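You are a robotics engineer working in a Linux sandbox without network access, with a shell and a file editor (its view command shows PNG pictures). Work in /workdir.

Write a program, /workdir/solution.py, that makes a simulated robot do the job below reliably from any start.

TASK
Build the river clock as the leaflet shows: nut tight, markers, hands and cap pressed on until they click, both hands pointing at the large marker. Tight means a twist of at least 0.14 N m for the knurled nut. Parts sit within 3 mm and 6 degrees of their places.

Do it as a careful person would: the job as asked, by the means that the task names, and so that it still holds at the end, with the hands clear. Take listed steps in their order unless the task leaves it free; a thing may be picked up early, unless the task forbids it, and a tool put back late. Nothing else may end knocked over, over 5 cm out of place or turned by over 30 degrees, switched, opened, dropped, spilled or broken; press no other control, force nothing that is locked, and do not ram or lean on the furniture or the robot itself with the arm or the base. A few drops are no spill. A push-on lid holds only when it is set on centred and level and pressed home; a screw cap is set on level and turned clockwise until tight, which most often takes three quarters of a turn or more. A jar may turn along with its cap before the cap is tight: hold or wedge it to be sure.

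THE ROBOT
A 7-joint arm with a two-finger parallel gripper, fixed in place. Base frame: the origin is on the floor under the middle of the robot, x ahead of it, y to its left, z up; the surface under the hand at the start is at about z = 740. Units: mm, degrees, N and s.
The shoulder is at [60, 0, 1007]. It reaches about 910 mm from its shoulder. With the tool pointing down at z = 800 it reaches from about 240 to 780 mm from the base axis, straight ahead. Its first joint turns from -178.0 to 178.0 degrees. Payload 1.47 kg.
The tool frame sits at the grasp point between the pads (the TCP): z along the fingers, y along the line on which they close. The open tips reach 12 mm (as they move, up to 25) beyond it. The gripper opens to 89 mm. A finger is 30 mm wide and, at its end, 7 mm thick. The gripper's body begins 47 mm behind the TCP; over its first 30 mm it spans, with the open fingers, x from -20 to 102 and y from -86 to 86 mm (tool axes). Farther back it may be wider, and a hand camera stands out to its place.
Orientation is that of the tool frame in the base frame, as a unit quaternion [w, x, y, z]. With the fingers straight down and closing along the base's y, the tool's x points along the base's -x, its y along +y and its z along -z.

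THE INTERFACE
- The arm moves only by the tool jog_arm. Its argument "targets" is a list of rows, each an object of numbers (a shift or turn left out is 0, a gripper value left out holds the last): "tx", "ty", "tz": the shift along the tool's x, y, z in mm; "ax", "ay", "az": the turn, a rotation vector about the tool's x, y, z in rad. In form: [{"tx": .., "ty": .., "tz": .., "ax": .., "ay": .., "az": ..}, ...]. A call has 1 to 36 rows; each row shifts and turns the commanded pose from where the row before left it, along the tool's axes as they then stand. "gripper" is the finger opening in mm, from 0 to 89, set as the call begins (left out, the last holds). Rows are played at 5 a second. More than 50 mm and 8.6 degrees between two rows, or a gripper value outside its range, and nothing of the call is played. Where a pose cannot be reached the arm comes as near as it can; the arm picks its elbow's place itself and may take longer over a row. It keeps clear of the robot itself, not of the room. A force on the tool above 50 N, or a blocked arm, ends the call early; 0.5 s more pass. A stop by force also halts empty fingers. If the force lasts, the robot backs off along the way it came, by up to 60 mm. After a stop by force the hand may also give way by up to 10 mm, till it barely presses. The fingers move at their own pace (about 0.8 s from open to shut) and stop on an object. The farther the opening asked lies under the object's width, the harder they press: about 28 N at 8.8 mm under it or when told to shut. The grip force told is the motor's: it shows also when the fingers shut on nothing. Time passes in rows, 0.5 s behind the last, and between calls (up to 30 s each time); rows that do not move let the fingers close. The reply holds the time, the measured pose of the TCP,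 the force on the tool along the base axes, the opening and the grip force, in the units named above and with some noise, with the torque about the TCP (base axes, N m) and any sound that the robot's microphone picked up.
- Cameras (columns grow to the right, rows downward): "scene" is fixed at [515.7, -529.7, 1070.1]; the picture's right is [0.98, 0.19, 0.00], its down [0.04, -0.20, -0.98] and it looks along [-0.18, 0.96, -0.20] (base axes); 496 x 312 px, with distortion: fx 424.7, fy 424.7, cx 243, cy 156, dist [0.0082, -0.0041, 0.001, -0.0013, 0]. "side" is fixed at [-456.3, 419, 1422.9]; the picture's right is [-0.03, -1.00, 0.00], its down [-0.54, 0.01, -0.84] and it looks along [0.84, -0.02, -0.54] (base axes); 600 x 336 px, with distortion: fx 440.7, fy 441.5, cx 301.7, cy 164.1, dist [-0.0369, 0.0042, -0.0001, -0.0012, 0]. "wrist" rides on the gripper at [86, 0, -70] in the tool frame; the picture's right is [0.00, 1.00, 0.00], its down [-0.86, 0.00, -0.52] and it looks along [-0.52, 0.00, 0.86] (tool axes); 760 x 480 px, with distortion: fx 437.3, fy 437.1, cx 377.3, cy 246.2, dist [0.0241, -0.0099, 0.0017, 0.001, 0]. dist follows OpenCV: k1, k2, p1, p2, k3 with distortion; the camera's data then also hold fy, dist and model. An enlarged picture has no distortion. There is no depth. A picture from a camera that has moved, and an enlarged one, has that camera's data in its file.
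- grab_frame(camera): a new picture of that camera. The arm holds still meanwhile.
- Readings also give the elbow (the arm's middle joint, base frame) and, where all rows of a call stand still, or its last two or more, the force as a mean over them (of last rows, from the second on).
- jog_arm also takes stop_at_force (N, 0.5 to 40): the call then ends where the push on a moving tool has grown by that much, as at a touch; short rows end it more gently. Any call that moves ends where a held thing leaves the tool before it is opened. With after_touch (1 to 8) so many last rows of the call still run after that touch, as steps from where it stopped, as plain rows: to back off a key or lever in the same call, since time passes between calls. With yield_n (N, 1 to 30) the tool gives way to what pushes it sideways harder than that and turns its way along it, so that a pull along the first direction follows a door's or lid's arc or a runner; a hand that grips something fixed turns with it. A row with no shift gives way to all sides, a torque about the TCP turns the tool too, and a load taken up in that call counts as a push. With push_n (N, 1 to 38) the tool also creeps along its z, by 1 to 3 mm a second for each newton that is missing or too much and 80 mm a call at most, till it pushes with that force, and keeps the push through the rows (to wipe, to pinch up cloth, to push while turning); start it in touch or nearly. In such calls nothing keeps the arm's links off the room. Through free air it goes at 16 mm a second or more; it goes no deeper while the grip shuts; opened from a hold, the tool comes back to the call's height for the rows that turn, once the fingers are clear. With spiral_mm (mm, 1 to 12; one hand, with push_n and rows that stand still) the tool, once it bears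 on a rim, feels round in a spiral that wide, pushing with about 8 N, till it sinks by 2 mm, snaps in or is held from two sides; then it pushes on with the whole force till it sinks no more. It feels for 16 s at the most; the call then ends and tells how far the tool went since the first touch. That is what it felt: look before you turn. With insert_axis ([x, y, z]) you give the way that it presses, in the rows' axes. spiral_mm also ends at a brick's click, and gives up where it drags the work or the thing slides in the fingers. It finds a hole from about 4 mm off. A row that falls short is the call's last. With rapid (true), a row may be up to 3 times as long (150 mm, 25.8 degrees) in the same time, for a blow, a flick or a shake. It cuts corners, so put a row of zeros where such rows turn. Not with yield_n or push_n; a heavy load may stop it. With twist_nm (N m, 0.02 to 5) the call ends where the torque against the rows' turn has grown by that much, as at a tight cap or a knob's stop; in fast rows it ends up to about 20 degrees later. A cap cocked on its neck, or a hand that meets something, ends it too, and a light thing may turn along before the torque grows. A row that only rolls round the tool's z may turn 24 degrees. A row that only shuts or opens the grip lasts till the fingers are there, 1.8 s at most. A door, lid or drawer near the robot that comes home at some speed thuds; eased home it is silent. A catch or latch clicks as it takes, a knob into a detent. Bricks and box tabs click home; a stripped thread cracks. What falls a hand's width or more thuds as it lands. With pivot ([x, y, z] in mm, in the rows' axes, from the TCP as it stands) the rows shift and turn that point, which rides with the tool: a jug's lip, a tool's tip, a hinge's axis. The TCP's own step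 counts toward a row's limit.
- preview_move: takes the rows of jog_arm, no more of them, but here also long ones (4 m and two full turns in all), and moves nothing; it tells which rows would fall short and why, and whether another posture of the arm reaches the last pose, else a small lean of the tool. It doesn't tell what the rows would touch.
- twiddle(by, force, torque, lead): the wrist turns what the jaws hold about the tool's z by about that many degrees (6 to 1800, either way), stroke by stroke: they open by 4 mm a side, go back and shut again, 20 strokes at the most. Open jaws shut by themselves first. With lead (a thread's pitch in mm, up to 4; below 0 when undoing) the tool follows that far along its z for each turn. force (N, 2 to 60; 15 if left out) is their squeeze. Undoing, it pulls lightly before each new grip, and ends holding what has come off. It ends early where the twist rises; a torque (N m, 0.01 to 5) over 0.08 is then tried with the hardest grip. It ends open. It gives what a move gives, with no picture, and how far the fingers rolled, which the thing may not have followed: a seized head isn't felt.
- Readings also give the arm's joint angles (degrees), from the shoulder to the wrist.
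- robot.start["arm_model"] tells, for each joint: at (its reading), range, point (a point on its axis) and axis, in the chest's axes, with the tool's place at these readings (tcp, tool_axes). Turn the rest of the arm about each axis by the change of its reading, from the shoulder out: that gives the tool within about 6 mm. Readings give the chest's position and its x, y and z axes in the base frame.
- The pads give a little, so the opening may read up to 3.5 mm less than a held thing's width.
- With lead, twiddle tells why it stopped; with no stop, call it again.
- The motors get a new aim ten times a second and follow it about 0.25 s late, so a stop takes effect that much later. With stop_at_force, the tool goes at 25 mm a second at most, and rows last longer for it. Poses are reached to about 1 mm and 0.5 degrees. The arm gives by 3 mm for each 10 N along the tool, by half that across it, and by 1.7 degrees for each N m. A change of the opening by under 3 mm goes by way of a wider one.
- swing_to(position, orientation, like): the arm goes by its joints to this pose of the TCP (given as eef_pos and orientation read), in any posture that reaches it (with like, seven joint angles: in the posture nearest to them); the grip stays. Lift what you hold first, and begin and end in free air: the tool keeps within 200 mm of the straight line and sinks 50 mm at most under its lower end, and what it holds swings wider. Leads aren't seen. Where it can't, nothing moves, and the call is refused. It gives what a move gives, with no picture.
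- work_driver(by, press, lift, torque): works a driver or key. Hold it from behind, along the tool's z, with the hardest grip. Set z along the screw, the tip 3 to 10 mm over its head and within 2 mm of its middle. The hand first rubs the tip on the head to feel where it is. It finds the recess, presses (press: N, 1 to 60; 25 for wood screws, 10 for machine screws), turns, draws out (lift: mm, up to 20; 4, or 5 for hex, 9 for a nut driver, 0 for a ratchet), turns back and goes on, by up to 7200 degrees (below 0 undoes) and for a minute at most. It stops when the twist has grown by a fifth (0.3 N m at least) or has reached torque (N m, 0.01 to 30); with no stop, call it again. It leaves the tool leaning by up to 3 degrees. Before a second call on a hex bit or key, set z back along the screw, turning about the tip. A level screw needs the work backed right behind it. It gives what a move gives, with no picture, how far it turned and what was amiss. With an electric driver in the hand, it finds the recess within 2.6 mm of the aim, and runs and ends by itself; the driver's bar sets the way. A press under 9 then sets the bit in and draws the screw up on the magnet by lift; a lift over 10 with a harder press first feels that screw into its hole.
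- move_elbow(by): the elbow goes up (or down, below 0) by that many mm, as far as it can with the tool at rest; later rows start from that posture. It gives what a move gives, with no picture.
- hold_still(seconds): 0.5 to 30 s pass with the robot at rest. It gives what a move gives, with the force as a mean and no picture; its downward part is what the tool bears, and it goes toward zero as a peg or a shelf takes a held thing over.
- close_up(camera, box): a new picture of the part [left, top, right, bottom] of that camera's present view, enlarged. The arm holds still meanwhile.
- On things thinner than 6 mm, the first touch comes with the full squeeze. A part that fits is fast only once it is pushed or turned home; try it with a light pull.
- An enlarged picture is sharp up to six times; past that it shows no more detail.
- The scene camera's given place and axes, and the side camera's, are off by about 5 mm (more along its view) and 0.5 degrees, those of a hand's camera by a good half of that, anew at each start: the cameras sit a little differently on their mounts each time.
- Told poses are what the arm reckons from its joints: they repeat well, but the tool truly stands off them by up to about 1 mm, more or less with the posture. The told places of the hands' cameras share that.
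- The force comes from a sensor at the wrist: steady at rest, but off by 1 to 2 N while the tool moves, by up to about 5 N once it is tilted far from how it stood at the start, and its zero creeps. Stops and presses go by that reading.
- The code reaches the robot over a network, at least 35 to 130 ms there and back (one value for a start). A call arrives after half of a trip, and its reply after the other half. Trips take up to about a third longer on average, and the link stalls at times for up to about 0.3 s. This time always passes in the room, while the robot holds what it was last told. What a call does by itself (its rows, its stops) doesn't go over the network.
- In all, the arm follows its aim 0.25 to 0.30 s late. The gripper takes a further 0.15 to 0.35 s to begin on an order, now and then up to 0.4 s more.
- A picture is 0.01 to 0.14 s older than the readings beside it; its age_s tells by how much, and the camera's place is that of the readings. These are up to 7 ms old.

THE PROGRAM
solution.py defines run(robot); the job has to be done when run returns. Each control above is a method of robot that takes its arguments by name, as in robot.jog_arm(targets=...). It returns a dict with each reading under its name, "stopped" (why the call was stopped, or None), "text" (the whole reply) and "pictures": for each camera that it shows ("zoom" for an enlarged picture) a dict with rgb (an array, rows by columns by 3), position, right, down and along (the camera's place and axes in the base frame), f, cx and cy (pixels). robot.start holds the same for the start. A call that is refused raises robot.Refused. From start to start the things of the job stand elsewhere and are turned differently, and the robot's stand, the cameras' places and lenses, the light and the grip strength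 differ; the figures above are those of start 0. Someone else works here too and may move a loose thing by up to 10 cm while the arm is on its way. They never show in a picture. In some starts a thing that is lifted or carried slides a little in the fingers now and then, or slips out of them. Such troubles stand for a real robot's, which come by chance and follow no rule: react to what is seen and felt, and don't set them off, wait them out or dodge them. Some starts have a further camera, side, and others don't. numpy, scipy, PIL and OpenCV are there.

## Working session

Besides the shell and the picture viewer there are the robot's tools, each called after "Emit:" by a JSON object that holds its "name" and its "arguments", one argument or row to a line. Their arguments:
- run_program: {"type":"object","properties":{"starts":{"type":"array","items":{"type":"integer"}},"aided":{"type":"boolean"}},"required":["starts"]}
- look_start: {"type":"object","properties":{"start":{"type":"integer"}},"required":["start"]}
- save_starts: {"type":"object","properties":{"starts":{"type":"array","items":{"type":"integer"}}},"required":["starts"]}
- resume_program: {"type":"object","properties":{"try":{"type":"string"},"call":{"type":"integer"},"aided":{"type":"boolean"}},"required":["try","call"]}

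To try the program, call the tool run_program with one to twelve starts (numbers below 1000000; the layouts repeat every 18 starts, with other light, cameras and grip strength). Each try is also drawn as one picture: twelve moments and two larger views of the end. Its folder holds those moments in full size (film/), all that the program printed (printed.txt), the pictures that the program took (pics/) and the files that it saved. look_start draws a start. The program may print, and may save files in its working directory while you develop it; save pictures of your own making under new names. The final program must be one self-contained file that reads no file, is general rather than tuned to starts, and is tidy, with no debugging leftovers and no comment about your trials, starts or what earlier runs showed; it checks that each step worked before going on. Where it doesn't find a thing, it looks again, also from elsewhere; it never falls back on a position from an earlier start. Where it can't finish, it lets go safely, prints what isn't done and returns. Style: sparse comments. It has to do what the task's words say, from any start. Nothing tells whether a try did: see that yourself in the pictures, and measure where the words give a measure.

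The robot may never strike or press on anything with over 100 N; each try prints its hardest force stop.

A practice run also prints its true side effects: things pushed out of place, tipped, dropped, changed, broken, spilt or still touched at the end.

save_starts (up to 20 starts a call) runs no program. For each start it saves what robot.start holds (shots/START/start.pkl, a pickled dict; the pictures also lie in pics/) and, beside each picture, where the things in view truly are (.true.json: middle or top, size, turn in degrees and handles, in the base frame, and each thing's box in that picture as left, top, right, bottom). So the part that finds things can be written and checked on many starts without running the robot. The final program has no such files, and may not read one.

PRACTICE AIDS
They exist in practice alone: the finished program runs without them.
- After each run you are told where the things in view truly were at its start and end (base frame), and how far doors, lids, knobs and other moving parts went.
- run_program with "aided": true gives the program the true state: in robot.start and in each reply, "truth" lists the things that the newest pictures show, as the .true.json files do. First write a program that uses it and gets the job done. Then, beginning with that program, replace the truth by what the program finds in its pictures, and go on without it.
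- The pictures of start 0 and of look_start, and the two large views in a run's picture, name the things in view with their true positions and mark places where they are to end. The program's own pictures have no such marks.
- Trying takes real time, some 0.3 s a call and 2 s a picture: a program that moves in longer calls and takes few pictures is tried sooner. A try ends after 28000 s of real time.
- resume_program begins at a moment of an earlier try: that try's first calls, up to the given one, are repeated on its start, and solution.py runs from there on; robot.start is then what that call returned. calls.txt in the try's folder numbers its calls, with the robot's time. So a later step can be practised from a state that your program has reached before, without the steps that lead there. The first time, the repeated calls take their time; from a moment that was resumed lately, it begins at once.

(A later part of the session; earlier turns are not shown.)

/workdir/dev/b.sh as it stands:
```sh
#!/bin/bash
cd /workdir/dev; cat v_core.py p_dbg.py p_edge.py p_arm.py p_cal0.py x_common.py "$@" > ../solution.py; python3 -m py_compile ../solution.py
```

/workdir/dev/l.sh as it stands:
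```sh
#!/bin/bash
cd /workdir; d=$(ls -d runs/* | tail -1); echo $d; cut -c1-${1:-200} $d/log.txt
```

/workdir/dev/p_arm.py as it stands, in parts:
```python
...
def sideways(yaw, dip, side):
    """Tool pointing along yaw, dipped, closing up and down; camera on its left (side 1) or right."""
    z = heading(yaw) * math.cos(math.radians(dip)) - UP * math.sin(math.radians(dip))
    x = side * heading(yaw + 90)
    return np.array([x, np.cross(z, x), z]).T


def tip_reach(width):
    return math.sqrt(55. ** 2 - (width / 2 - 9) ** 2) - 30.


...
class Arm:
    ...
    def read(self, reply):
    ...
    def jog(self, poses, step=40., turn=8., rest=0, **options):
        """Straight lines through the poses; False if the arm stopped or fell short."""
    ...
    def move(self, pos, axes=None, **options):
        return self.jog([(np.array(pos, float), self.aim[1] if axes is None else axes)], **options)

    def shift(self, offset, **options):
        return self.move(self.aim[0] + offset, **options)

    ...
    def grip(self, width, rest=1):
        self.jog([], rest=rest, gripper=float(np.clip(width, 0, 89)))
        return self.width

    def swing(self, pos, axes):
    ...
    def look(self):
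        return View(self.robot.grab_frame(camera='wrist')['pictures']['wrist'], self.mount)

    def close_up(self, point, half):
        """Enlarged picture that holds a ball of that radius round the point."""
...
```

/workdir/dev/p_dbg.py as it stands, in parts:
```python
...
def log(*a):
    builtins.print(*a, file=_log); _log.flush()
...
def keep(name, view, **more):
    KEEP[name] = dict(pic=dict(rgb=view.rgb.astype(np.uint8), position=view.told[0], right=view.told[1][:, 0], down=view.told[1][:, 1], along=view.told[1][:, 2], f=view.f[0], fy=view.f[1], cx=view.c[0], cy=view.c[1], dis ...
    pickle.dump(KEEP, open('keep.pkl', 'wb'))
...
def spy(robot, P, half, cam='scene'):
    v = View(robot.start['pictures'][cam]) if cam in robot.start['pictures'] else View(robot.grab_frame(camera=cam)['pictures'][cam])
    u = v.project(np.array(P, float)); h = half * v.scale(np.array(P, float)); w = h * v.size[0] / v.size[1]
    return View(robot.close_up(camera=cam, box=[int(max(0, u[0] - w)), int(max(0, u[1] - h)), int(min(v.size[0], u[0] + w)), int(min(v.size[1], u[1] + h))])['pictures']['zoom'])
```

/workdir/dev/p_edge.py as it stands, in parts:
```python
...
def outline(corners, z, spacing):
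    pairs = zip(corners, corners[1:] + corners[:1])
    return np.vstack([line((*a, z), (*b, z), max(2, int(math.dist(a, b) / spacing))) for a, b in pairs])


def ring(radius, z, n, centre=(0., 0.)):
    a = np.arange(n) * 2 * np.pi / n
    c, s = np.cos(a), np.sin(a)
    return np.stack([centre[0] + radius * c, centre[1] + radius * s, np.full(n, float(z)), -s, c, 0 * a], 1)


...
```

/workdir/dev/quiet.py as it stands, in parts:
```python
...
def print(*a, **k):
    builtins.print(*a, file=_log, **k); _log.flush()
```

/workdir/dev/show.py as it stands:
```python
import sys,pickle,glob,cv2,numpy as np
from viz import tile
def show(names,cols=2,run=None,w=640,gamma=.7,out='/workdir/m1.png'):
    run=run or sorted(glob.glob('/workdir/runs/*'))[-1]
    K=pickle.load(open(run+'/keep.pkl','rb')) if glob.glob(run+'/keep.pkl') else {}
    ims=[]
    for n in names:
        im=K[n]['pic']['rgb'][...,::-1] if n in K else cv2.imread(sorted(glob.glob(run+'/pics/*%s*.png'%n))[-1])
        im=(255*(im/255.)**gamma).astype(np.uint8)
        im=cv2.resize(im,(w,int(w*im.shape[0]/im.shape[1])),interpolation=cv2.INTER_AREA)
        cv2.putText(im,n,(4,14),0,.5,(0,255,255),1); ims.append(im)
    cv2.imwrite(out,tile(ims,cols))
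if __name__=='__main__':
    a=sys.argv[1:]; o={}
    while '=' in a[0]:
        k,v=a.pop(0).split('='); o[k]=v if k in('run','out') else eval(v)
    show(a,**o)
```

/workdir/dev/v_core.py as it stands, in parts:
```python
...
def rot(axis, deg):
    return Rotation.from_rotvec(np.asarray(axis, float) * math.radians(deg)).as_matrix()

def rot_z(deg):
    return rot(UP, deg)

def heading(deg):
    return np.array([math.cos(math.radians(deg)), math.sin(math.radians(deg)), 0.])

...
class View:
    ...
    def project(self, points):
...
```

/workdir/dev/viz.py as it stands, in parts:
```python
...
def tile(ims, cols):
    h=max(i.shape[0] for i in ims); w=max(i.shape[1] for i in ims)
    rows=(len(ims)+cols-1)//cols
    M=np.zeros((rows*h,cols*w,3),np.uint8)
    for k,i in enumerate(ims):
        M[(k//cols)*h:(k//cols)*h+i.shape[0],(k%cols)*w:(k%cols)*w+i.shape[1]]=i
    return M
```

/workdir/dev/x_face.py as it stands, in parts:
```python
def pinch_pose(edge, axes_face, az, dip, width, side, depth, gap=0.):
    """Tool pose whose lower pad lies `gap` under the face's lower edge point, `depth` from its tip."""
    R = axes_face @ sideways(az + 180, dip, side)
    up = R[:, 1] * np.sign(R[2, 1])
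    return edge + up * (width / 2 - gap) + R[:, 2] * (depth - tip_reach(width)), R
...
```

```bash
cd /workdir/dev; ./l.sh 400; ls $(ls -d ../runs/* | tail -1)/pics | grep png | tr '\n' ' '
```

```text
runs/011_start0
 72 __init__ 386.5,501.8,880.1 d  F -0.1,-0.1,0.4 T 0.00,-0.04,0.00 w 88.7 0 j 76,32,-24,91,15,61,2
 74 grip<pick_face 386.6,501.8,880.2 d 0.1,0.0,0.1 F -0.3,-0.0,0.2 T -0.01,-0.05,0.00 w 36.0 0 j 76,32,-24,91,15,61,2
 77 swing<pick_face 172.1,534.3,909.8 d -214.4,32.5,29.7 F -0.5,0.8,-1.1 T 0.06,-0.12,-0.11 w 36.0 0 j 80,5,0,133,-126,23,50
swing True
 79 move<pick_face 173.0,534.8,805.8 d 0.4,0.3,0.5 F -0.2,0.6,-0.9 T 0.06,-0.08,-0.06 w 36.0 0 j 79,20,4,132,-141,35,69
 81 move<pick_face 173.1,535.1,780.9 d 0.5,0.6,0.6 F -0.5,0.6,-1.1 T 0.06,-0.09,-0.06 w 36.0 0 j 79,24,5,132,-143,38,71
 84 move<pick_face 194.1,568.9,780.6 d 0.5,0.4,0.3 F -0.7,0.4,-1.0 T 0.10,-0.14,-0.09 w 36.0 0 j 77,29,4,124,-143,34,69
 86 pick_face 193.4,567.6,797.4 d 0.7,0.8,0.3 F -0.8,0.9,-2.0 T 0.10,-0.15,-0.16 w 36.0 0 j 78,28,6,130,-148,52,76
 88 grip<pick_face 193.3,567.5,797.2 d 0.6,0.7,0.1 F -0.8,0.7,-2.0 T 0.07,-0.11,-0.12 w 24.5 1 j 78,28,6,130,-148,52,76
 89 pick_face 192.1,565.4,803.9 d 0.5,0.7,0.6 F -0.7,1.0,-1.9 T 0.09,-0.12,-0.17 w 24.5 0 j 80,30,6,133,-150,62,79
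 92 grip<pick_face 192.1,565.5,803.9 d 0.5,0.8,0.6 F -0.8,0.9,-1.5 T 0.15,-0.16,-0.13 w 13.9 28 j 80,30,6,133,-150,62,79
hold [-0.17 -7.42 77.77] [-0.02 -0.09 -0.1 ]
 93 move<shift 191.8,564.6,823.5 d 0.2,-0.1,0.2 F -0.6,1.2,-3.6 T -0.04,-0.03,-0.17 w 13.9 28 j 79,26,6,134,-149,60,78
 95 move<pick_face 191.8,565.1,850.5 d 0.2,0.4,0.5 F -0.9,1.5,-3.2 T -0.02,0.01,-0.26 w 13.9 28 j 82,29,6,137,-151,79,81
 98 move 316.1,445.1,850.2 d 0.3,-0.4,0.2 F -0.3,1.2,-3.6 T 0.01,-0.01,-0.18 w 13.9 28 j 76,24,1,147,-140,84,84
 100 move 315.5,445.6,837.8 d -0.3,0.1,-0.2 F -0.9,1.3,-3.7 T 0.00,0.01,-0.24 w 13.9 28 j 76,27,1,146,-140,85,85
[{'name': 'clock face', 'centre': [233.0, 632.0, 771.0], 'size': [170.0, 159.0, 14.0], 'yaw': -24.0, 'tilt': 0, 'foot_top_z': [764.0, 778.0]}, {'name': 'clock face', 'centre': [390.0, 501.0, 836.0], 'size': [170.0, 159.0, 14.0], 'yaw': -46.0, 'tilt': 0, 'foot_top_z': [828.0, 844.0]}] [377.32 492.76 830.28]
057_wrist.png 065_scene.png 066_zoom.png 071_scene.png 072_zoom.png 077_wrist.png 078_scene.png 079_zoom.png 082_wrist.png 083_scene.png 084_zoom.png 085_side.png 086_zoom.png 087_scene.png 
```

```bash
cd /workdir/dev; python3 show.py cols=3 w=520 066_zoom 072_zoom held 079_zoom 084_zoom over
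```

```text
(no output)
```

View /workdir/m1.png

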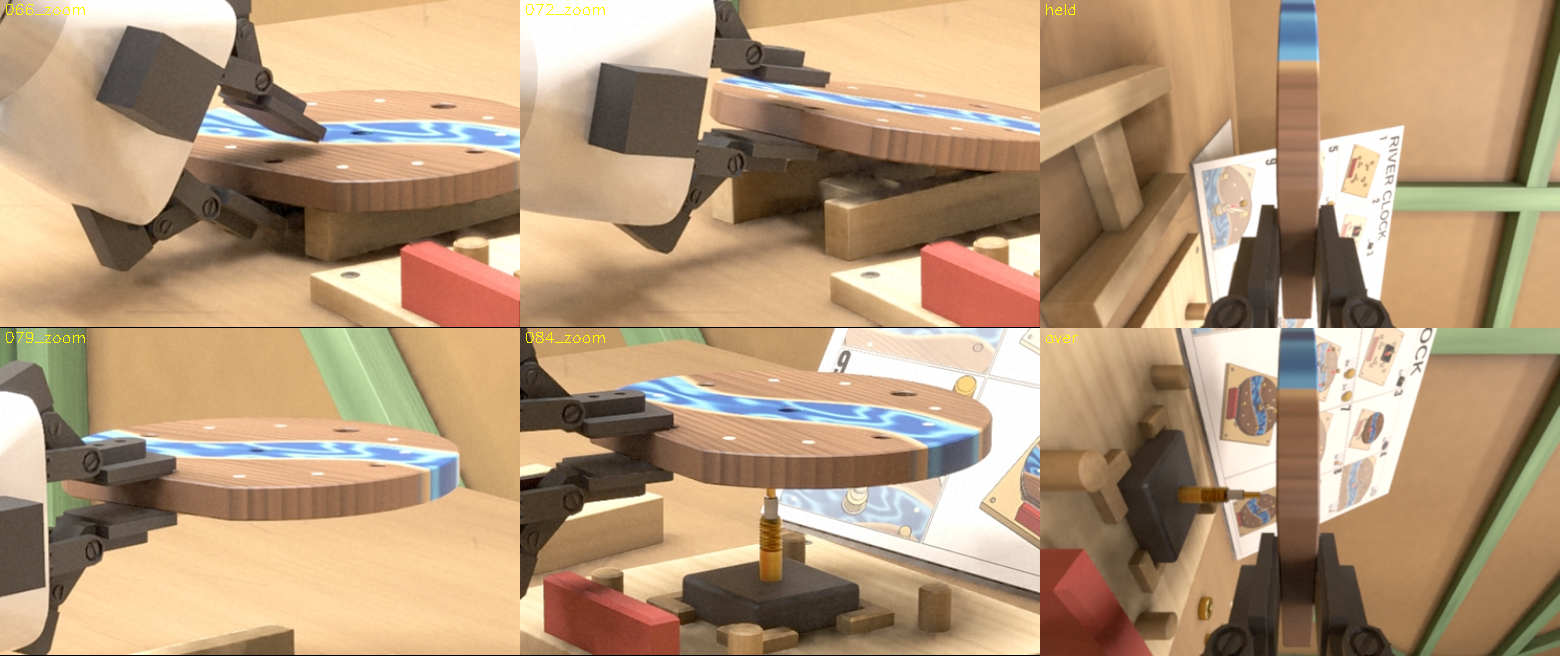

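```bash
cd /workdir/dev; cat > t3.py <<'EOF'
import json,glob,pickle
exec(open('v_core.py').read()); exec(open('p_edge.py').read())
from viz import tile
def load(run,n):
    f=glob.glob(f'/workdir/runs/{run}/pics/{n}*.png')[0]
    d=json.load(open(f[:-4]+'.json')); d=d.get('camera_data',d); d['rgb']=cv2.imread(f)[...,::-1]
    return d
if __name__=='__main__':
    print({k:v for k,v in load('011_start0','066').items() if k!='rgb'})
EOF
python3 t3.py
```

```text
{'position': [515.7, -529.7, 1070.1], 'right': [0.9821, 0.1884, 0.0], 'down': [0.0381, -0.1988, -0.9793], 'along': [-0.1845, 0.9618, -0.2024], 'f': 2598.0, 'cx': 492.2, 'cy': 42.6, 'age_s': 0.082}
```

```bash
cd /workdir/dev; cat >> t3.py <<'EOF'
def draw(v,P,im,col=(0,255,0),s=1):
    for u in v.project(P): cv2.circle(im,(int(u[0]*s*8+(s-1)*4),int(u[1]*s*8+(s-1)*4)),8,col,-1,cv2.LINE_AA,3)
def facepts():
    r=ring(85,0,120)[:,:3]; r[:,1]=np.maximum(r[:,1],-74)
    return np.vstack([r,r+[0,0,14],[62*heading(a)+[0,0,14] for a in range(0,360,30)],[[0,0,14]]])
EOF
cat > t4.py <<'EOF'
from t3 import *
ims=[]
c=np.array([229.85,627.25,764]); fyaw=-23.71
axis = heading(fyaw - 12); pivot = c + 60 * heading(fyaw + 78)
v=View(load('011_start0','066')); print(v.size)
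for n,t in (('066',0),('072',11)):
    v=View(load('011_start0',n)); v.pos=v.pos+np.array([0,0,0.])
    im=cv2.resize(v.rgb[...,::-1].astype(np.uint8),None,fx=1.5,fy=1.5,interpolation=cv2.INTER_CUBIC)
    P=pivot+(c+facepts()@rot_z(fyaw).T-pivot)@rot(axis,-t).T
    draw(v,P,im,s=1.5); ims.append(im)
cv2.imwrite('/workdir/m1.png',tile(ims,2))
EOF
python3 t4.py
```

```text
[496 312]
```

View /workdir/m1.png

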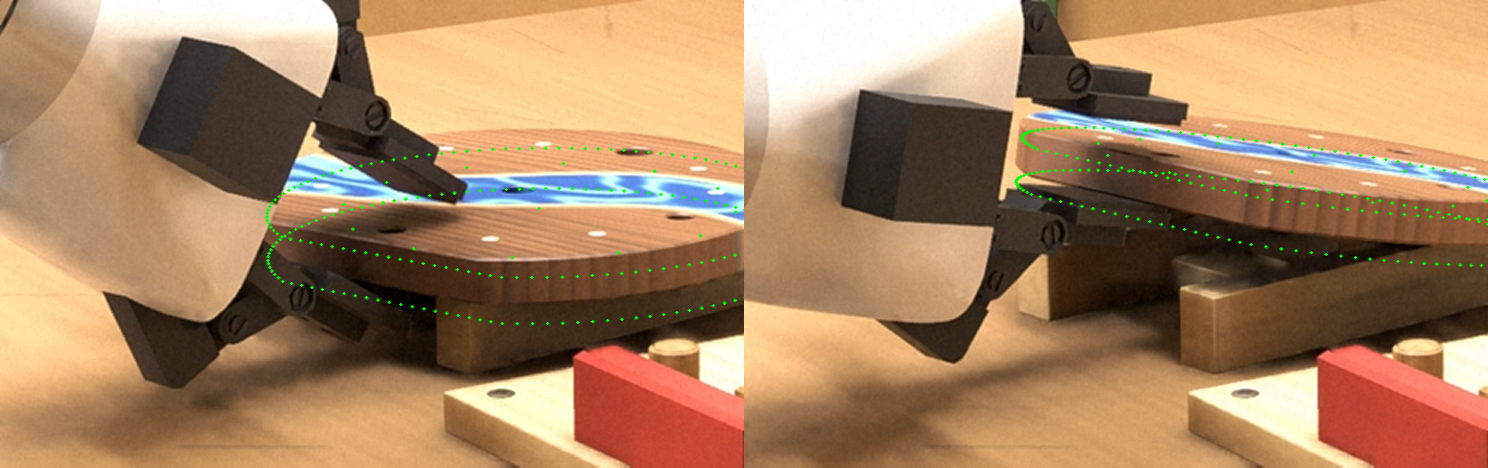

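```bash
cd /workdir/dev; cat > t4.py <<'EOF'
from t3 import *
ims=[]
c=np.array([229.85,627.25,764]); fyaw=-23.71; J=np.array([377.8,492.5,752]); jy=-44.7
axis = heading(fyaw - 12); pivot = c + 60 * heading(fyaw + 78)
for n,t in (('066',0),('072',11)):
    v=View(load('011_start0',n))
    scr=J+rot_z(jy)@[-88,-83,1]; v.c+=np.array([501,394])/1.5-v.project(scr)
    im=cv2.resize(v.rgb[...,::-1].astype(np.uint8),None,fx=1.5,fy=1.5,interpolation=cv2.INTER_CUBIC)
    P=pivot+(c+facepts()@rot_z(fyaw).T-pivot)@rot(axis,-t).T
    draw(v,P,im,s=1.5)
    draw(v,J+outline([(-100, -94.6), (100, -94.6), (100, 100.4), (-100, 100.4)], 0, 3)[:,:3]@rot_z(jy).T,im,(255,0,0),1.5)
    draw(v,c+outline([(-48, -60), (48, -60), (48, 60), (-48, 60)], -24, 3)[:,:3]@rot_z(fyaw-12).T,im,(0,0,255),1.5)
    ims.append(im)
cv2.imwrite('/workdir/m1.png',tile(ims,2))
EOF
python3 t4.py
```

```text
(no output)
```

View /workdir/m1.png

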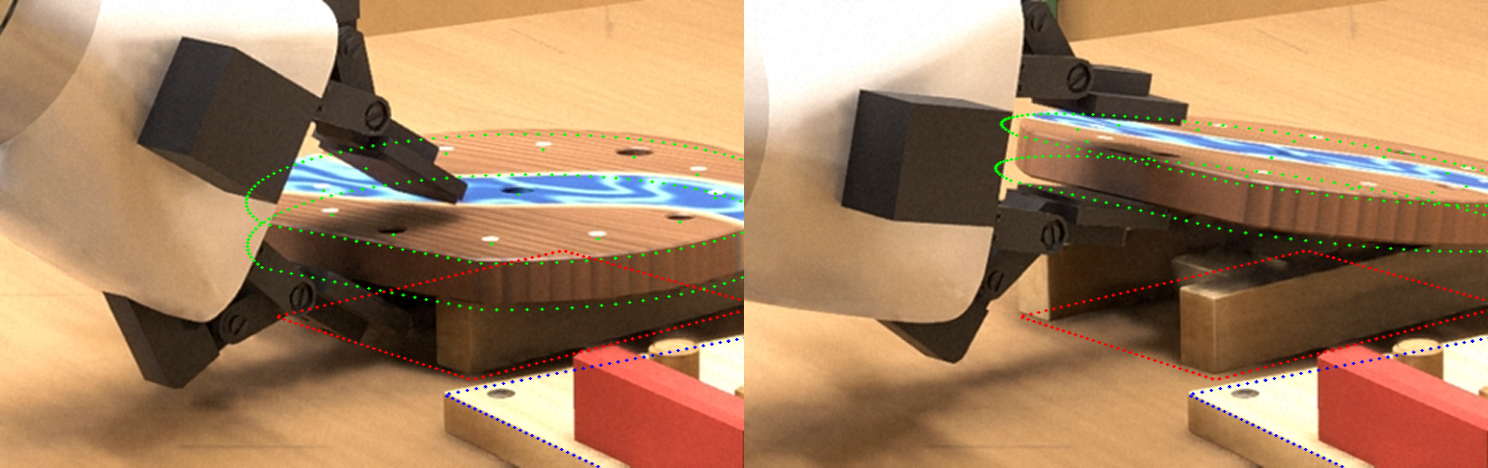

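```bash
cd /workdir/dev; cat > e6.py <<'EOF'
def now(robot, name):
    t = [x for x in robot.grab_frame(camera='scene').get('truth', []) if x['name'] == name]
    return [(x['centre'], x['yaw'], x['tilt'], x['foot_top_z']) for x in t]
def run(robot):
    arm = Arm(robot); arm.mount = np.array([-0.6738, -1.5214, 1.0824, 0.2219, 0.4065, -0.2575])
    c, fyaw, J, jyaw = np.array([229.85, 627.25, 778.0]), -23.71, np.array([377.8, 492.5, 752]), -44.7
    az, side, depth, dz = 262, 1, 21., 1.
    F = rot_z(fyaw); base = np.r_[c[:2], 764. + dz]
    r = min(85., 74. / math.cos(math.radians(az - 270)))
    axis = heading(fyaw - 12); pivot = base + 60 * heading(fyaw + 78)
    def pose(tilt, dip, w, gap=0.):
        T = rot(axis, -tilt)
        return pinch_pose(pivot + T @ (base + F @ heading(az) * r - pivot), T @ F, az, dip - tilt, w, side, depth, gap)
    p, R = pose(0, 32, 36, 2.)
    back = heading(fyaw + az) * 40
    arm.grip(36)
    arm.swing(p + back + [0, 0, 130], R)
    arm.move(p + back + [0, 0, 25], R, rest=1)
    arm.move(p + back, R, rest=2, stop_at_force=6.)
    arm.move(p, R, rest=2, stop_at_force=6.)
    def show(k):
        log(k, now(robot, 'clock face')); keep('w%s' % k, arm.close_up(arm.pos + arm.axes @ [0, 0, 12], 30), mount=arm.mount, pos=arm.pos, axes=arm.axes)
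    show('a')
    for t in (0, 2, 4, 6):
        arm.jog([pose(t, 32 - 2 * t, 36)], rest=2, turn=2.5); show(t)
    arm.grip(24); show('g')
EOF
./b.sh x_face.py e6.py
```

```text
(no output)
```

Emit:
{"name": "resume_program", "arguments": {
  "try": "010_start0",
  "call": 44,
  "aided": true
}}

```text
start 0: the program ran to its end; ended at 93 s after 23 calls; force stops 0; side effects: clock dial is still touched; picture: runs/012_start0/film.png
truly, at the start (base frame, mm): clock movement middle [204.0, 421.0, 774.0], turned 88.0 degrees; clock face middle [233.0, 632.0, 771.0], turned -24.0 degrees; washer middle [609.0, 173.0, 767.0], turned -123.0 degrees; large hour marker middle [436.0, 348.0, 748.0], turned -147.0 degrees; small hour marker middle [392.0, 399.0, 760.0], turned 54.0 degrees; small hour marker middle [397.0, 321.0, 748.0], turned -147.0 degrees; small hour marker middle [421.0, 153.0, 748.0], turned 34.0 degrees; knurled nut middle [520.0, 394.0, 744.0], turned -71.0 degrees; hour hand middle [666.0, 359.0, 744.0], turned 59.0 degrees; minute hand middle [587.0, 334.0, 744.0], turned -46.0 degrees; center cap middle [541.0, 357.0, 745.0], turned -52.0 degrees; drilled block middle [541.0, 217.0, 753.0], turned -33.0 degrees
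truly, at the end (base frame, mm): clock movement middle [379.0, 492.0, 786.0], turned 45.0 degrees; clock face middle [237.0, 638.0, 777.0], turned -25.0 degrees; washer middle [609.0, 173.0, 767.0], turned -123.0 degrees; large hour marker middle [436.0, 348.0, 748.0], turned -147.0 degrees; small hour marker middle [341.0, 328.0, 748.0], turned 55.0 degrees; small hour marker middle [397.0, 321.0, 748.0], turned -147.0 degrees; small hour marker middle [421.0, 153.0, 748.0], turned 34.0 degrees; knurled nut middle [520.0, 394.0, 744.0], turned -71.0 degrees; hour hand middle [666.0, 359.0, 744.0], turned 59.0 degrees; minute hand middle [587.0, 334.0, 744.0], turned -46.0 degrees; center cap middle [541.0, 357.0, 745.0], turned -52.0 degrees; drying rest middle [231.0, 627.0, 752.0], turned -36.0 degrees; leaflet middle [570.0, 634.0, 873.0], turned -39.0 degrees
```

```bash
cd /workdir/dev; ./l.sh 200 | tail -12; python3 show.py cols=3 w=520 gamma=.5 wa w0 w2 w4 w6 wg
```

```text
 84 move 193.5,567.7,779.2 d -0.1,-0.8,-1.1 F -0.6,0.4,-1.0 T 0.11,-0.12,-0.07 w 36.0 0
a [([233.0, 632.0, 771.0], -24.0, 0, [764.0, 778.0])]
 85  194.4,569.3,781.5 d 0.3,-0.1,-0.5 F -0.4,0.6,-1.1 T 0.07,-0.11,-0.08 w 36.0 0
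0 [([233.0, 632.0, 771.0], -24.0, 0, [764.0, 778.0])]
 87  193.0,567.7,786.3 d -0.6,-0.8,-0.8 F -0.6,0.4,-2.1 T 0.08,-0.11,-0.05 w 36.0 0
2 [([233.0, 633.0, 772.0], -24.0, 1, [763.0, 781.0])]
 89  192.4,567.2,791.6 d -0.7,-0.4,-0.6 F -0.7,0.8,-2.1 T 0.05,-0.14,-0.16 w 36.0 0
4 [([234.0, 634.0, 774.0], -25.0, 3, [762.0, 786.0])]
 91  192.3,566.1,795.8 d -0.4,-0.7,-1.3 F -0.6,0.9,-2.1 T 0.13,-0.15,-0.12 w 36.0 0
6 [([236.0, 636.0, 775.0], -25.0, 5, [760.0, 790.0])]
 92 grip 192.3,566.1,795.7 d -0.4,-0.7,-1.4 F -0.8,0.8,-2.4 T 0.12,-0.15,-0.14 w 24.5 0
g [([237.0, 638.0, 777.0], -25.0, 7, [758.0, 795.0])]
```

View /workdir/m1.png

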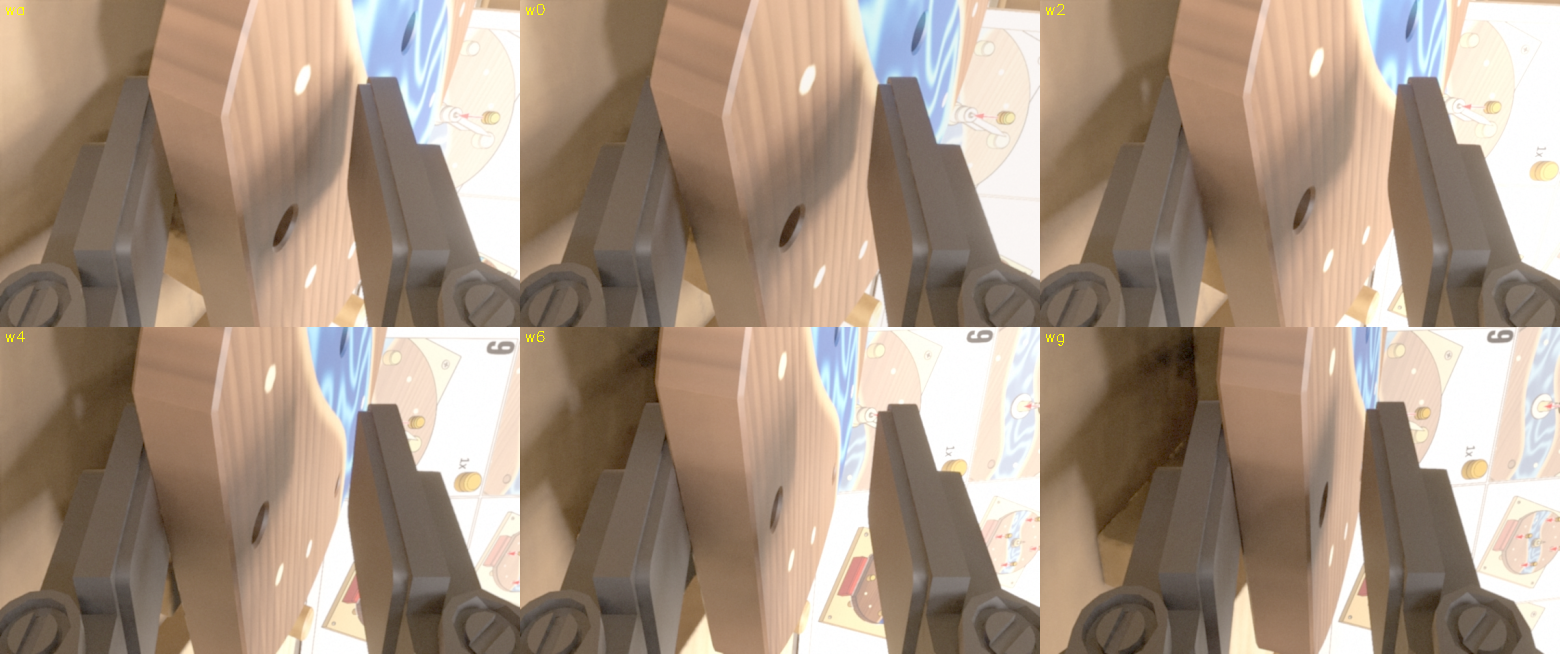

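```bash
cd /workdir/dev; cat > x_face.py <<'EOF'
def now(robot, name):
    t = [x for x in robot.grab_frame(camera='scene').get('truth', []) if x['name'] == name]
    return [(x['centre'], x['yaw'], x['tilt'], x['foot_top_z']) for x in t]
def true_face(robot):
    c, yaw, tilt, z = now(robot, 'clock face')[0]
    return np.array(c) - 5.5 * heading(yaw + 90), yaw, tilt, z
def pinch_pose(edge, axes_face, az, dip, width, side, depth, gap=0.):
    """Tool pose whose lower pad lies `gap` under the face's lower edge point, `depth` from its tip."""
    R = axes_face @ sideways(az + 180, dip, side)
    up = R[:, 1] * np.sign(R[2, 1])
    return edge + up * (width / 2 - gap) + R[:, 2] * (depth - tip_reach(width)), R
def pick_face(arm, c, fyaw, az, side, depth=21., dz=1., drift=1.):
    F = rot_z(fyaw); base = np.r_[c[:2], 764. + dz]
    r = min(85., 74. / math.cos(math.radians(az - 270)))
    axis = heading(fyaw - 12); pivot = base + 60 * heading(fyaw + 78)
    def pose(tilt, dip, w, gap=0.):
        T = rot(axis, -tilt)
        return pinch_pose(pivot + T @ (base + F @ heading(az) * (r - drift * tilt) - pivot), T @ F, az, dip - tilt, w, side, depth, gap)
    p, R = pose(0, 32, 36, 2.)
    back = heading(fyaw + az) * 40
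    arm.grip(36)
    log('swing', arm.swing(p + back + [0, 0, 130], R))
    arm.move(p + back + [0, 0, 25], R, rest=1)
    arm.move(p + back, R, rest=2, stop_at_force=6.)
    arm.move(p, R, rest=2, stop_at_force=6.)
    arm.jog([pose(0, 32, 36)] + [pose(t, 32 - 2 * t, 36) for t in (2, 4, 6, 8)], rest=1, turn=5)
    arm.grip(22)
    arm.jog([pose(12, 14.5, 22)], rest=1, turn=5)
    arm.grip(0, rest=3)
    T = rot(axis, -14); centre = pivot + T @ (base - F @ heading(az) * drift * 12 - pivot)
    hold = arm.axes.T @ (centre - arm.pos)
    arm.shift([0, 0, 20], step=8)
    arm.move(np.r_[arm.aim[0][:2], 850], sideways(fyaw + az + 180, 0, side), step=10, turn=3, rest=3)
    t = true_face(arm.robot)
    log('hold', hold, 'true', arm.axes.T @ (t[0] - arm.pos), t[1] - fyaw, t[2:])
    return hold
EOF
cat > e5.py <<'EOF'
def run(robot):
    arm = Arm(robot); arm.mount = np.array([-0.6738, -1.5214, 1.0824, 0.2219, 0.4065, -0.2575])
    c, fyaw, J, jyaw = np.array([229.85, 627.25, 778.0]), -23.71, np.array([377.8, 492.5, 752]), -44.7
    az, side = 262, 1
    hold = pick_face(arm, c, fyaw, az, side)
    R = sideways(jyaw + az + 180, 0, side)
    p = J - R @ [hold[0], 0, hold[2]]; p[2] = 838
    arm.move(np.r_[p[:2], 850], R, step=20, turn=4)
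    arm.move(p, R, rest=3)
    keep('over', arm.look(), mount=arm.mount, pos=arm.pos, axes=arm.axes)
    t = true_face(robot); log(t)
    arm.shift(np.r_[(np.array([378.8, 492.2]) - t[0][:2]), -4], rest=3)
    log(true_face(robot)); keep('spy', spy(robot, J + [0, 0, 70], 62))
    keep('over2', arm.look(), mount=arm.mount, pos=arm.pos, axes=arm.axes)
    for k, b in enumerate(([300, 0, 490, 120], [300, 120, 490, 240], [300, 240, 490, 360], [300, 360, 490, 480], [150, 190, 340, 310])):
        keep('z%d' % k, View(robot.close_up(camera='wrist', box=b)['pictures']['zoom']), mount=arm.mount, pos=arm.pos, axes=arm.axes)
    p = arm.aim[0].copy(); log('P', p)
    arm.move(np.r_[p[:2], 809], rest=2, stop_at_force=3., step=3)
    keep('spy2', spy(robot, J + [0, 0, 50], 62))
    arm.move(np.r_[p[:2], 801], rest=3, stop_at_force=3., step=2)
    keep('spy3', spy(robot, J + [0, 0, 50], 62))
    arm.jog([], rest=3)
EOF
./b.sh x_face.py e5.py
```

```text
(no output)
```

Emit:
{"name": "resume_program", "arguments": {
  "try": "010_start0",
  "call": 44,
  "aided": true
}}

```text
start 0: the program ran to its end; ended at 108 s after 34 calls; force stops 0; side effects: clock dial is still touched; picture: runs/013_start0/film.png
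truly, at the start (base frame, mm): clock movement middle [204.0, 421.0, 774.0], turned 88.0 degrees; clock face middle [233.0, 632.0, 771.0], turned -24.0 degrees; washer middle [609.0, 173.0, 767.0], turned -123.0 degrees; large hour marker middle [436.0, 348.0, 748.0], turned -147.0 degrees; small hour marker middle [392.0, 399.0, 760.0], turned 54.0 degrees; small hour marker middle [397.0, 321.0, 748.0], turned -147.0 degrees; small hour marker middle [421.0, 153.0, 748.0], turned 34.0 degrees; knurled nut middle [520.0, 394.0, 744.0], turned -71.0 degrees; hour hand middle [666.0, 359.0, 744.0], turned 59.0 degrees; minute hand middle [587.0, 334.0, 744.0], turned -46.0 degrees; center cap middle [541.0, 357.0, 745.0], turned -52.0 degrees; drilled block middle [541.0, 217.0, 753.0], turned -33.0 degrees
truly, at the end (base frame, mm): clock movement middle [379.0, 492.0, 786.0], turned 45.0 degrees; clock face middle [383.0, 496.0, 800.0], turned -45.0 degrees; washer middle [609.0, 173.0, 767.0], turned -123.0 degrees; large hour marker middle [436.0, 348.0, 748.0], turned -147.0 degrees; small hour marker middle [341.0, 328.0, 748.0], turned 55.0 degrees; small hour marker middle [397.0, 321.0, 748.0], turned -147.0 degrees; small hour marker middle [421.0, 153.0, 748.0], turned 34.0 degrees; knurled nut middle [520.0, 394.0, 744.0], turned -71.0 degrees; hour hand middle [666.0, 359.0, 744.0], turned 59.0 degrees; minute hand middle [587.0, 334.0, 744.0], turned -46.0 degrees; center cap middle [541.0, 357.0, 745.0], turned -52.0 degrees; drying rest middle [231.0, 627.0, 752.0], turned -36.0 degrees; leaflet middle [570.0, 634.0, 873.0], turned -39.0 degrees; drilled block middle [541.0, 217.0, 753.0], turned -33.0 degrees
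```

```bash
cd /workdir/dev; ./l.sh 200 | tail -17; python3 show.py cols=3 w=520 gamma=.7 spy spy2 spy3 z0 z1 z2 z3 z4 over2
```

```text
 84 move<pick_face 194.1,568.9,780.6 d 0.5,0.4,0.3 F -0.7,0.4,-1.0 T 0.10,-0.14,-0.09 w 36.0 0
 86 pick_face 197.6,573.6,801.2 d 1.0,0.7,0.4 F -0.4,1.1,-1.8 T 0.08,-0.11,-0.14 w 36.0 1
 87 grip<pick_face 197.6,573.5,801.5 d 1.0,0.6,0.7 F -0.7,1.0,-2.0 T 0.12,-0.12,-0.12 w 22.4 1
 88 pick_face 197.9,575.8,803.1 d -0.1,0.8,1.0 F -0.7,1.0,-1.8 T 0.09,-0.11,-0.15 w 22.4 0
 90 grip<pick_face 198.9,576.0,802.7 d 0.9,1.0,0.6 F -0.7,1.0,-1.3 T 0.15,-0.09,-0.24 w 13.9 28
 91 move<shift 198.9,575.4,822.3 d 0.9,0.4,0.2 F -0.6,0.8,-3.5 T -0.02,-0.04,-0.15 w 13.9 28
 93 move<pick_face 198.1,575.5,850.6 d 0.1,0.5,0.6 F -0.7,1.5,-3.1 T -0.01,0.01,-0.22 w 13.9 28
hold [ 0.76 -7.34 77.44] true [-1.27 -1.85 78.97] -0.28999999999999915 (0, [842.0, 857.0])
 96 move 317.3,444.8,851.1 d 0.6,-0.2,1.1 F -0.9,1.3,-3.7 T 0.03,-0.03,-0.23 w 13.9 28
 98 move 316.9,444.9,838.5 d 0.2,-0.1,0.5 F -0.7,1.6,-3.6 T 0.00,0.01,-0.29 w 13.9 28
(array([381.11, 492.11, 837.  ]), -45.0, 0, [830.0, 845.0])
 99 move<shift 314.3,445.3,834.3 d -0.0,0.2,0.3 F -1.0,1.3,-3.5 T 0.01,-0.01,-0.24 w 13.9 28
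(array([378.11, 492.11, 833.  ]), -45.0, 0, [826.0, 840.0])
P [314.34 445.06 834.  ]
 104 move 314.7,445.0,809.0 d 0.4,-0.1,0.0 F -0.7,1.4,-3.7 T 0.06,-0.06,-0.24 w 13.9 28
 106 move 314.7,445.2,800.9 d 0.4,0.1,-0.1 F -0.8,1.2,-3.8 T 0.04,-0.04,-0.19 w 13.9 28
 108  314.7,445.2,801.0 d 0.4,0.1,0.0 F -0.6,1.1,-3.8 T 0.03,-0.03,-0.19 w 13.9 28
```

View /workdir/m1.png

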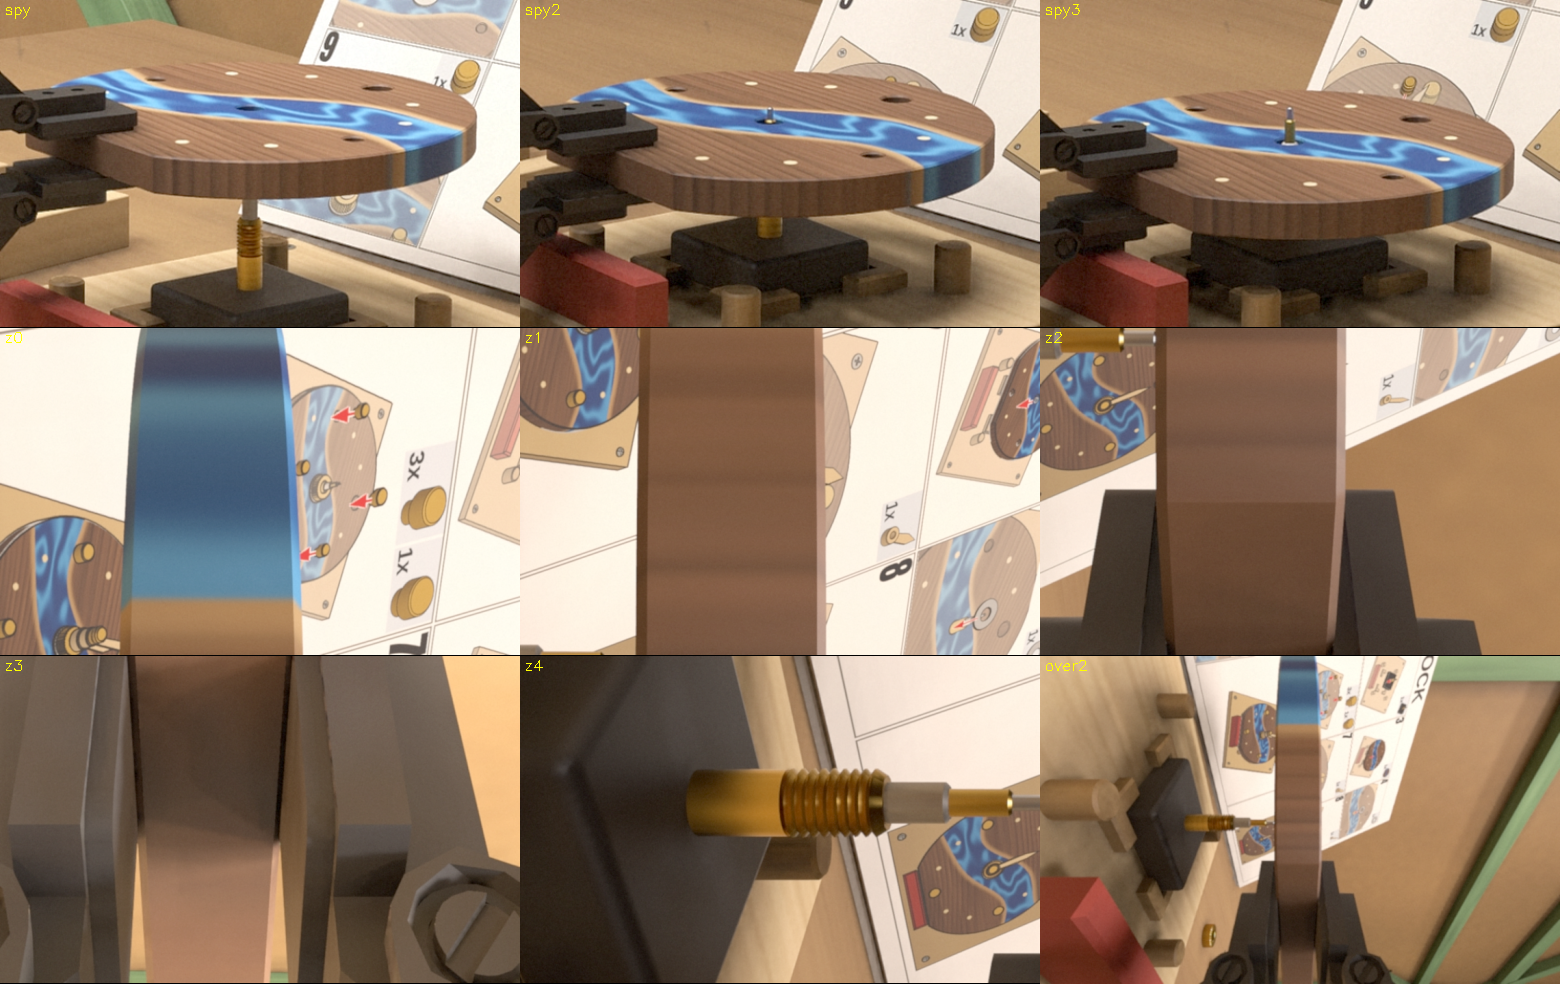

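```bash
cd /workdir/dev; tail -4 ../runs/013_start0/calls.txt; cat > e7.py <<'EOF'
def run(robot):
    arm = Arm(robot); arm.mount = np.array([-0.6738, -1.5214, 1.0824, 0.2219, 0.4065, -0.2575])
    J, jyaw = np.array([377.8, 492.5, 752]), -44.7
    az, side = 262, 1
    R = sideways(jyaw + az + 180, 0, side); P = np.array([314.5, 445.1, 801.])
    for d in ([1, 0], [2, 0], [-1, 0], [-2, 0], [0, 1], [0, 2], [0, -1], [0, -2], [0, 0]):
        o = R @ [d[0], 0, d[1]]
        arm.jog([(arm.aim[0] + [0, 0, 8], R), (P + o + [0, 0, 8], R)], rest=2)
        arm.move(P + o, step=2, rest=3, stop_at_force=4.)
        log(d, (R.T @ (arm.pos - P)), now(robot, 'clock face'), now(robot, 'clock movement'))
    edge = P + R[:, 2] * 5 - [0, 0, 7]
    def pose(z, dip, w, back=0):
        return pinch_pose(np.r_[edge[:2], z] - R[:, 2] * back, rot_z(jyaw), az, dip, w, side, 20.)
    arm.jog([pose(793, 3, 14)], rest=3, stop_at_force=5.)
    log(now(robot, 'clock face')); keep('a', spy(robot, J + [-30, -30, 35], 70))
    arm.grip(22)
    log(now(robot, 'clock face')); keep('b', spy(robot, J + [-30, -30, 35], 70))
    arm.jog([pose(789, 8, 14)], rest=3, stop_at_force=5.)
    log(now(robot, 'clock face')); keep('c', spy(robot, J + [-30, -30, 35], 70))
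    arm.jog([pose(789, 8, 14, 12)], rest=3, stop_at_force=5.)
    log(now(robot, 'clock face')); keep('d', spy(robot, J + [-30, -30, 35], 70))
    arm.jog([pose(791, 8, 14, 30)], rest=3, stop_at_force=5.)
    log(now(robot, 'clock face')); keep('e', spy(robot, J + [-30, -30, 35], 70))
EOF
./b.sh x_face.py e7.py
```

```text
75 106.2 s jog_arm
76 106.3 s grab_frame
77 106.6 s close_up
78 107.9 s jog_arm
```

Emit:
{"name": "resume_program", "arguments": {
  "try": "013_start0",
  "call": 78,
  "aided": true
}}

```text
start 0: the program ran to its end; ended at 152 s after 57 calls; force stops 0; side effects: clock dial is still touched; picture: runs/014_start0/film.png
truly, at the start (base frame, mm): clock movement middle [204.0, 421.0, 774.0], turned 88.0 degrees; clock face middle [233.0, 632.0, 771.0], turned -24.0 degrees; washer middle [609.0, 173.0, 767.0], turned -123.0 degrees; large hour marker middle [436.0, 348.0, 748.0], turned -147.0 degrees; small hour marker middle [392.0, 399.0, 760.0], turned 54.0 degrees; small hour marker middle [397.0, 321.0, 748.0], turned -147.0 degrees; small hour marker middle [421.0, 153.0, 748.0], turned 34.0 degrees; knurled nut middle [520.0, 394.0, 744.0], turned -71.0 degrees; hour hand middle [666.0, 359.0, 744.0], turned 59.0 degrees; minute hand middle [587.0, 334.0, 744.0], turned -46.0 degrees; center cap middle [541.0, 357.0, 745.0], turned -52.0 degrees; drilled block middle [541.0, 217.0, 753.0], turned -33.0 degrees
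truly, at the end (base frame, mm): clock movement middle [379.0, 492.0, 786.0], turned 45.0 degrees; clock face middle [382.0, 496.0, 789.0], turned -45.0 degrees; washer middle [609.0, 173.0, 767.0], turned -123.0 degrees; large hour marker middle [436.0, 348.0, 748.0], turned -147.0 degrees; small hour marker middle [341.0, 328.0, 748.0], turned 55.0 degrees; small hour marker middle [397.0, 321.0, 748.0], turned -147.0 degrees; small hour marker middle [421.0, 153.0, 748.0], turned 34.0 degrees; knurled nut middle [520.0, 394.0, 744.0], turned -71.0 degrees; hour hand middle [666.0, 359.0, 744.0], turned 59.0 degrees; minute hand middle [587.0, 334.0, 744.0], turned -46.0 degrees; center cap middle [541.0, 357.0, 745.0], turned -52.0 degrees; drying rest middle [231.0, 627.0, 752.0], turned -36.0 degrees; leaflet middle [570.0, 634.0, 873.0], turned -39.0 degrees; drilled block middle [541.0, 217.0, 753.0], turned -33.0 degrees
```

```bash
cd /workdir/dev; ./l.sh 200 | grep -v '^ [0-9]*  [0-9].*F.*28$' | tail -32; python3 show.py cols=3 w=520 gamma=.7 a b c d e
```

```text
runs/014_start0
 108 __init__ 314.6,444.9,801.1 d  F -0.6,1.1,-3.8 T 0.03,-0.03,-0.19 w 13.9 28
 112 move 313.7,445.8,800.9 d -0.2,-0.1,-0.1 F -0.7,1.0,-3.6 T 0.04,-0.02,-0.19 w 13.9 28
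[1, 0] [ 1.04 -0.1  -0.21] [([382.0, 497.0, 800.0], -45.0, 0, [793.0, 807.0])] [([378.0, 492.0, 786.0], 45.0, 0, [752.0, 820.0])]
 116 move 313.1,447.0,800.7 d -0.2,0.3,-0.3 F -0.5,0.8,-3.2 T 0.02,-0.02,-0.24 w 13.9 28
[2, 0] [ 2.36 -0.3   0.04] [([381.0, 498.0, 799.0], -45.0, 0, [791.0, 807.0])] [([378.0, 493.0, 787.0], 45.0, 2, [752.0, 822.0])]
 119 move 314.9,444.5,801.2 d -0.2,0.2,0.2 F -0.8,1.3,-3.9 T 0.03,-0.04,-0.18 w 13.9 28
[-1, 0] [-0.72  0.2  -0.05] [([383.0, 496.0, 799.0], -45.0, 0, [792.0, 807.0])] [([379.0, 492.0, 786.0], 45.0, 0, [752.0, 820.0])]
 123 move 315.6,443.8,801.2 d -0.1,0.3,0.2 F -0.8,1.4,-3.5 T 0.03,-0.02,-0.16 w 13.9 28
[-2, 0] [-1.7   0.2   0.09] [([384.0, 495.0, 799.0], -45.0, 0, [791.0, 807.0])] [([379.0, 491.0, 786.0], 45.0, 0, [752.0, 820.0])]
 127 move 315.2,445.8,803.4 d -0.1,0.1,2.4 F -2.3,-1.3,1.6 T 0.01,0.00,-0.19 w 13.9 28 stopped in row 6: TOUCH
[0, 1] [0.13 2.4  0.98] [([383.0, 496.0, 802.0], -45.0, 0, [795.0, 810.0])] [([379.0, 492.0, 786.0], 45.0, 0, [752.0, 820.0])]
 130 move 315.5,446.3,804.0 d -0.6,-0.0,3.0 F -1.1,0.7,-3.4 T 0.06,-0.08,-0.21 w 13.9 28 stopped in row 5: TOUCH
[0, 2] [0.35 3.   1.52] [([384.0, 497.0, 803.0], -46.0, 0, [796.0, 811.0])] [([379.0, 492.0, 786.0], 45.0, 0, [752.0, 820.0])]
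 135 move 314.5,444.4,800.6 d 0.8,-0.1,-0.4 F -1.0,1.2,-3.5 T 0.00,0.01,-0.21 w 13.9 27
[0, -1] [-0.56 -0.4  -0.42] [([382.0, 496.0, 799.0], -45.0, 0, [792.0, 807.0])] [([378.0, 492.0, 786.0], 45.0, 0, [752.0, 820.0])]
 138 move 313.4,444.0,800.9 d 0.5,0.1,-0.1 F -0.8,1.2,-3.8 T 0.03,-0.03,-0.19 w 13.9 28
[0, -2] [-0.21 -0.1  -1.54] [([381.0, 495.0, 800.0], -45.0, 0, [792.0, 807.0])] [([377.0, 491.0, 786.0], 45.0, 0, [752.0, 820.0])]
 142 move 314.9,445.4,800.6 d 0.4,0.3,-0.4 F -0.7,1.2,-3.5 T 0.01,0.00,-0.17 w 13.9 28
[0, 0] [-0.  -0.4  0.5] [([383.0, 497.0, 799.0], -45.0, 0, [792.0, 807.0])] [([378.0, 492.0, 786.0], 45.0, 0, [752.0, 820.0])]
 144  314.7,445.4,800.2 d -0.1,0.1,-0.1 F -0.8,1.1,-3.9 T 0.00,-0.01,-0.20 w 13.9 29
[([382.0, 496.0, 795.0], -45.0, 3, [784.0, 806.0])]
 146 grip 315.0,445.7,803.1 d 0.2,0.4,2.8 F -1.4,-0.1,1.0 T 0.06,-0.10,-0.21 w 21.2 0
[([382.0, 496.0, 789.0], -45.0, 7, [771.0, 808.0])]
 148  316.6,447.0,803.4 d 1.3,1.3,6.8 F -2.1,-1.6,6.5 T 0.09,-0.21,-0.16 w 21.6 0 stopped in row 3: TOUCH
[([382.0, 496.0, 789.0], -45.0, 6, [772.0, 806.0])]
 149  316.1,446.5,803.2 d 10.3,8.0,6.6 F -1.9,-0.3,0.9 T 0.07,-0.17,-0.14 w 21.2 0 stopped in row 1: TOUCH
[([381.0, 495.0, 789.0], -45.0, 6, [772.0, 806.0])]
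 151  315.6,445.7,803.2 d 24.1,18.1,4.6 F -1.4,0.7,1.8 T 0.06,-0.17,-0.17 w 21.2 0 stopped in row 1: TOUCH
[([382.0, 496.0, 789.0], -45.0, 7, [771.0, 806.0])]
```

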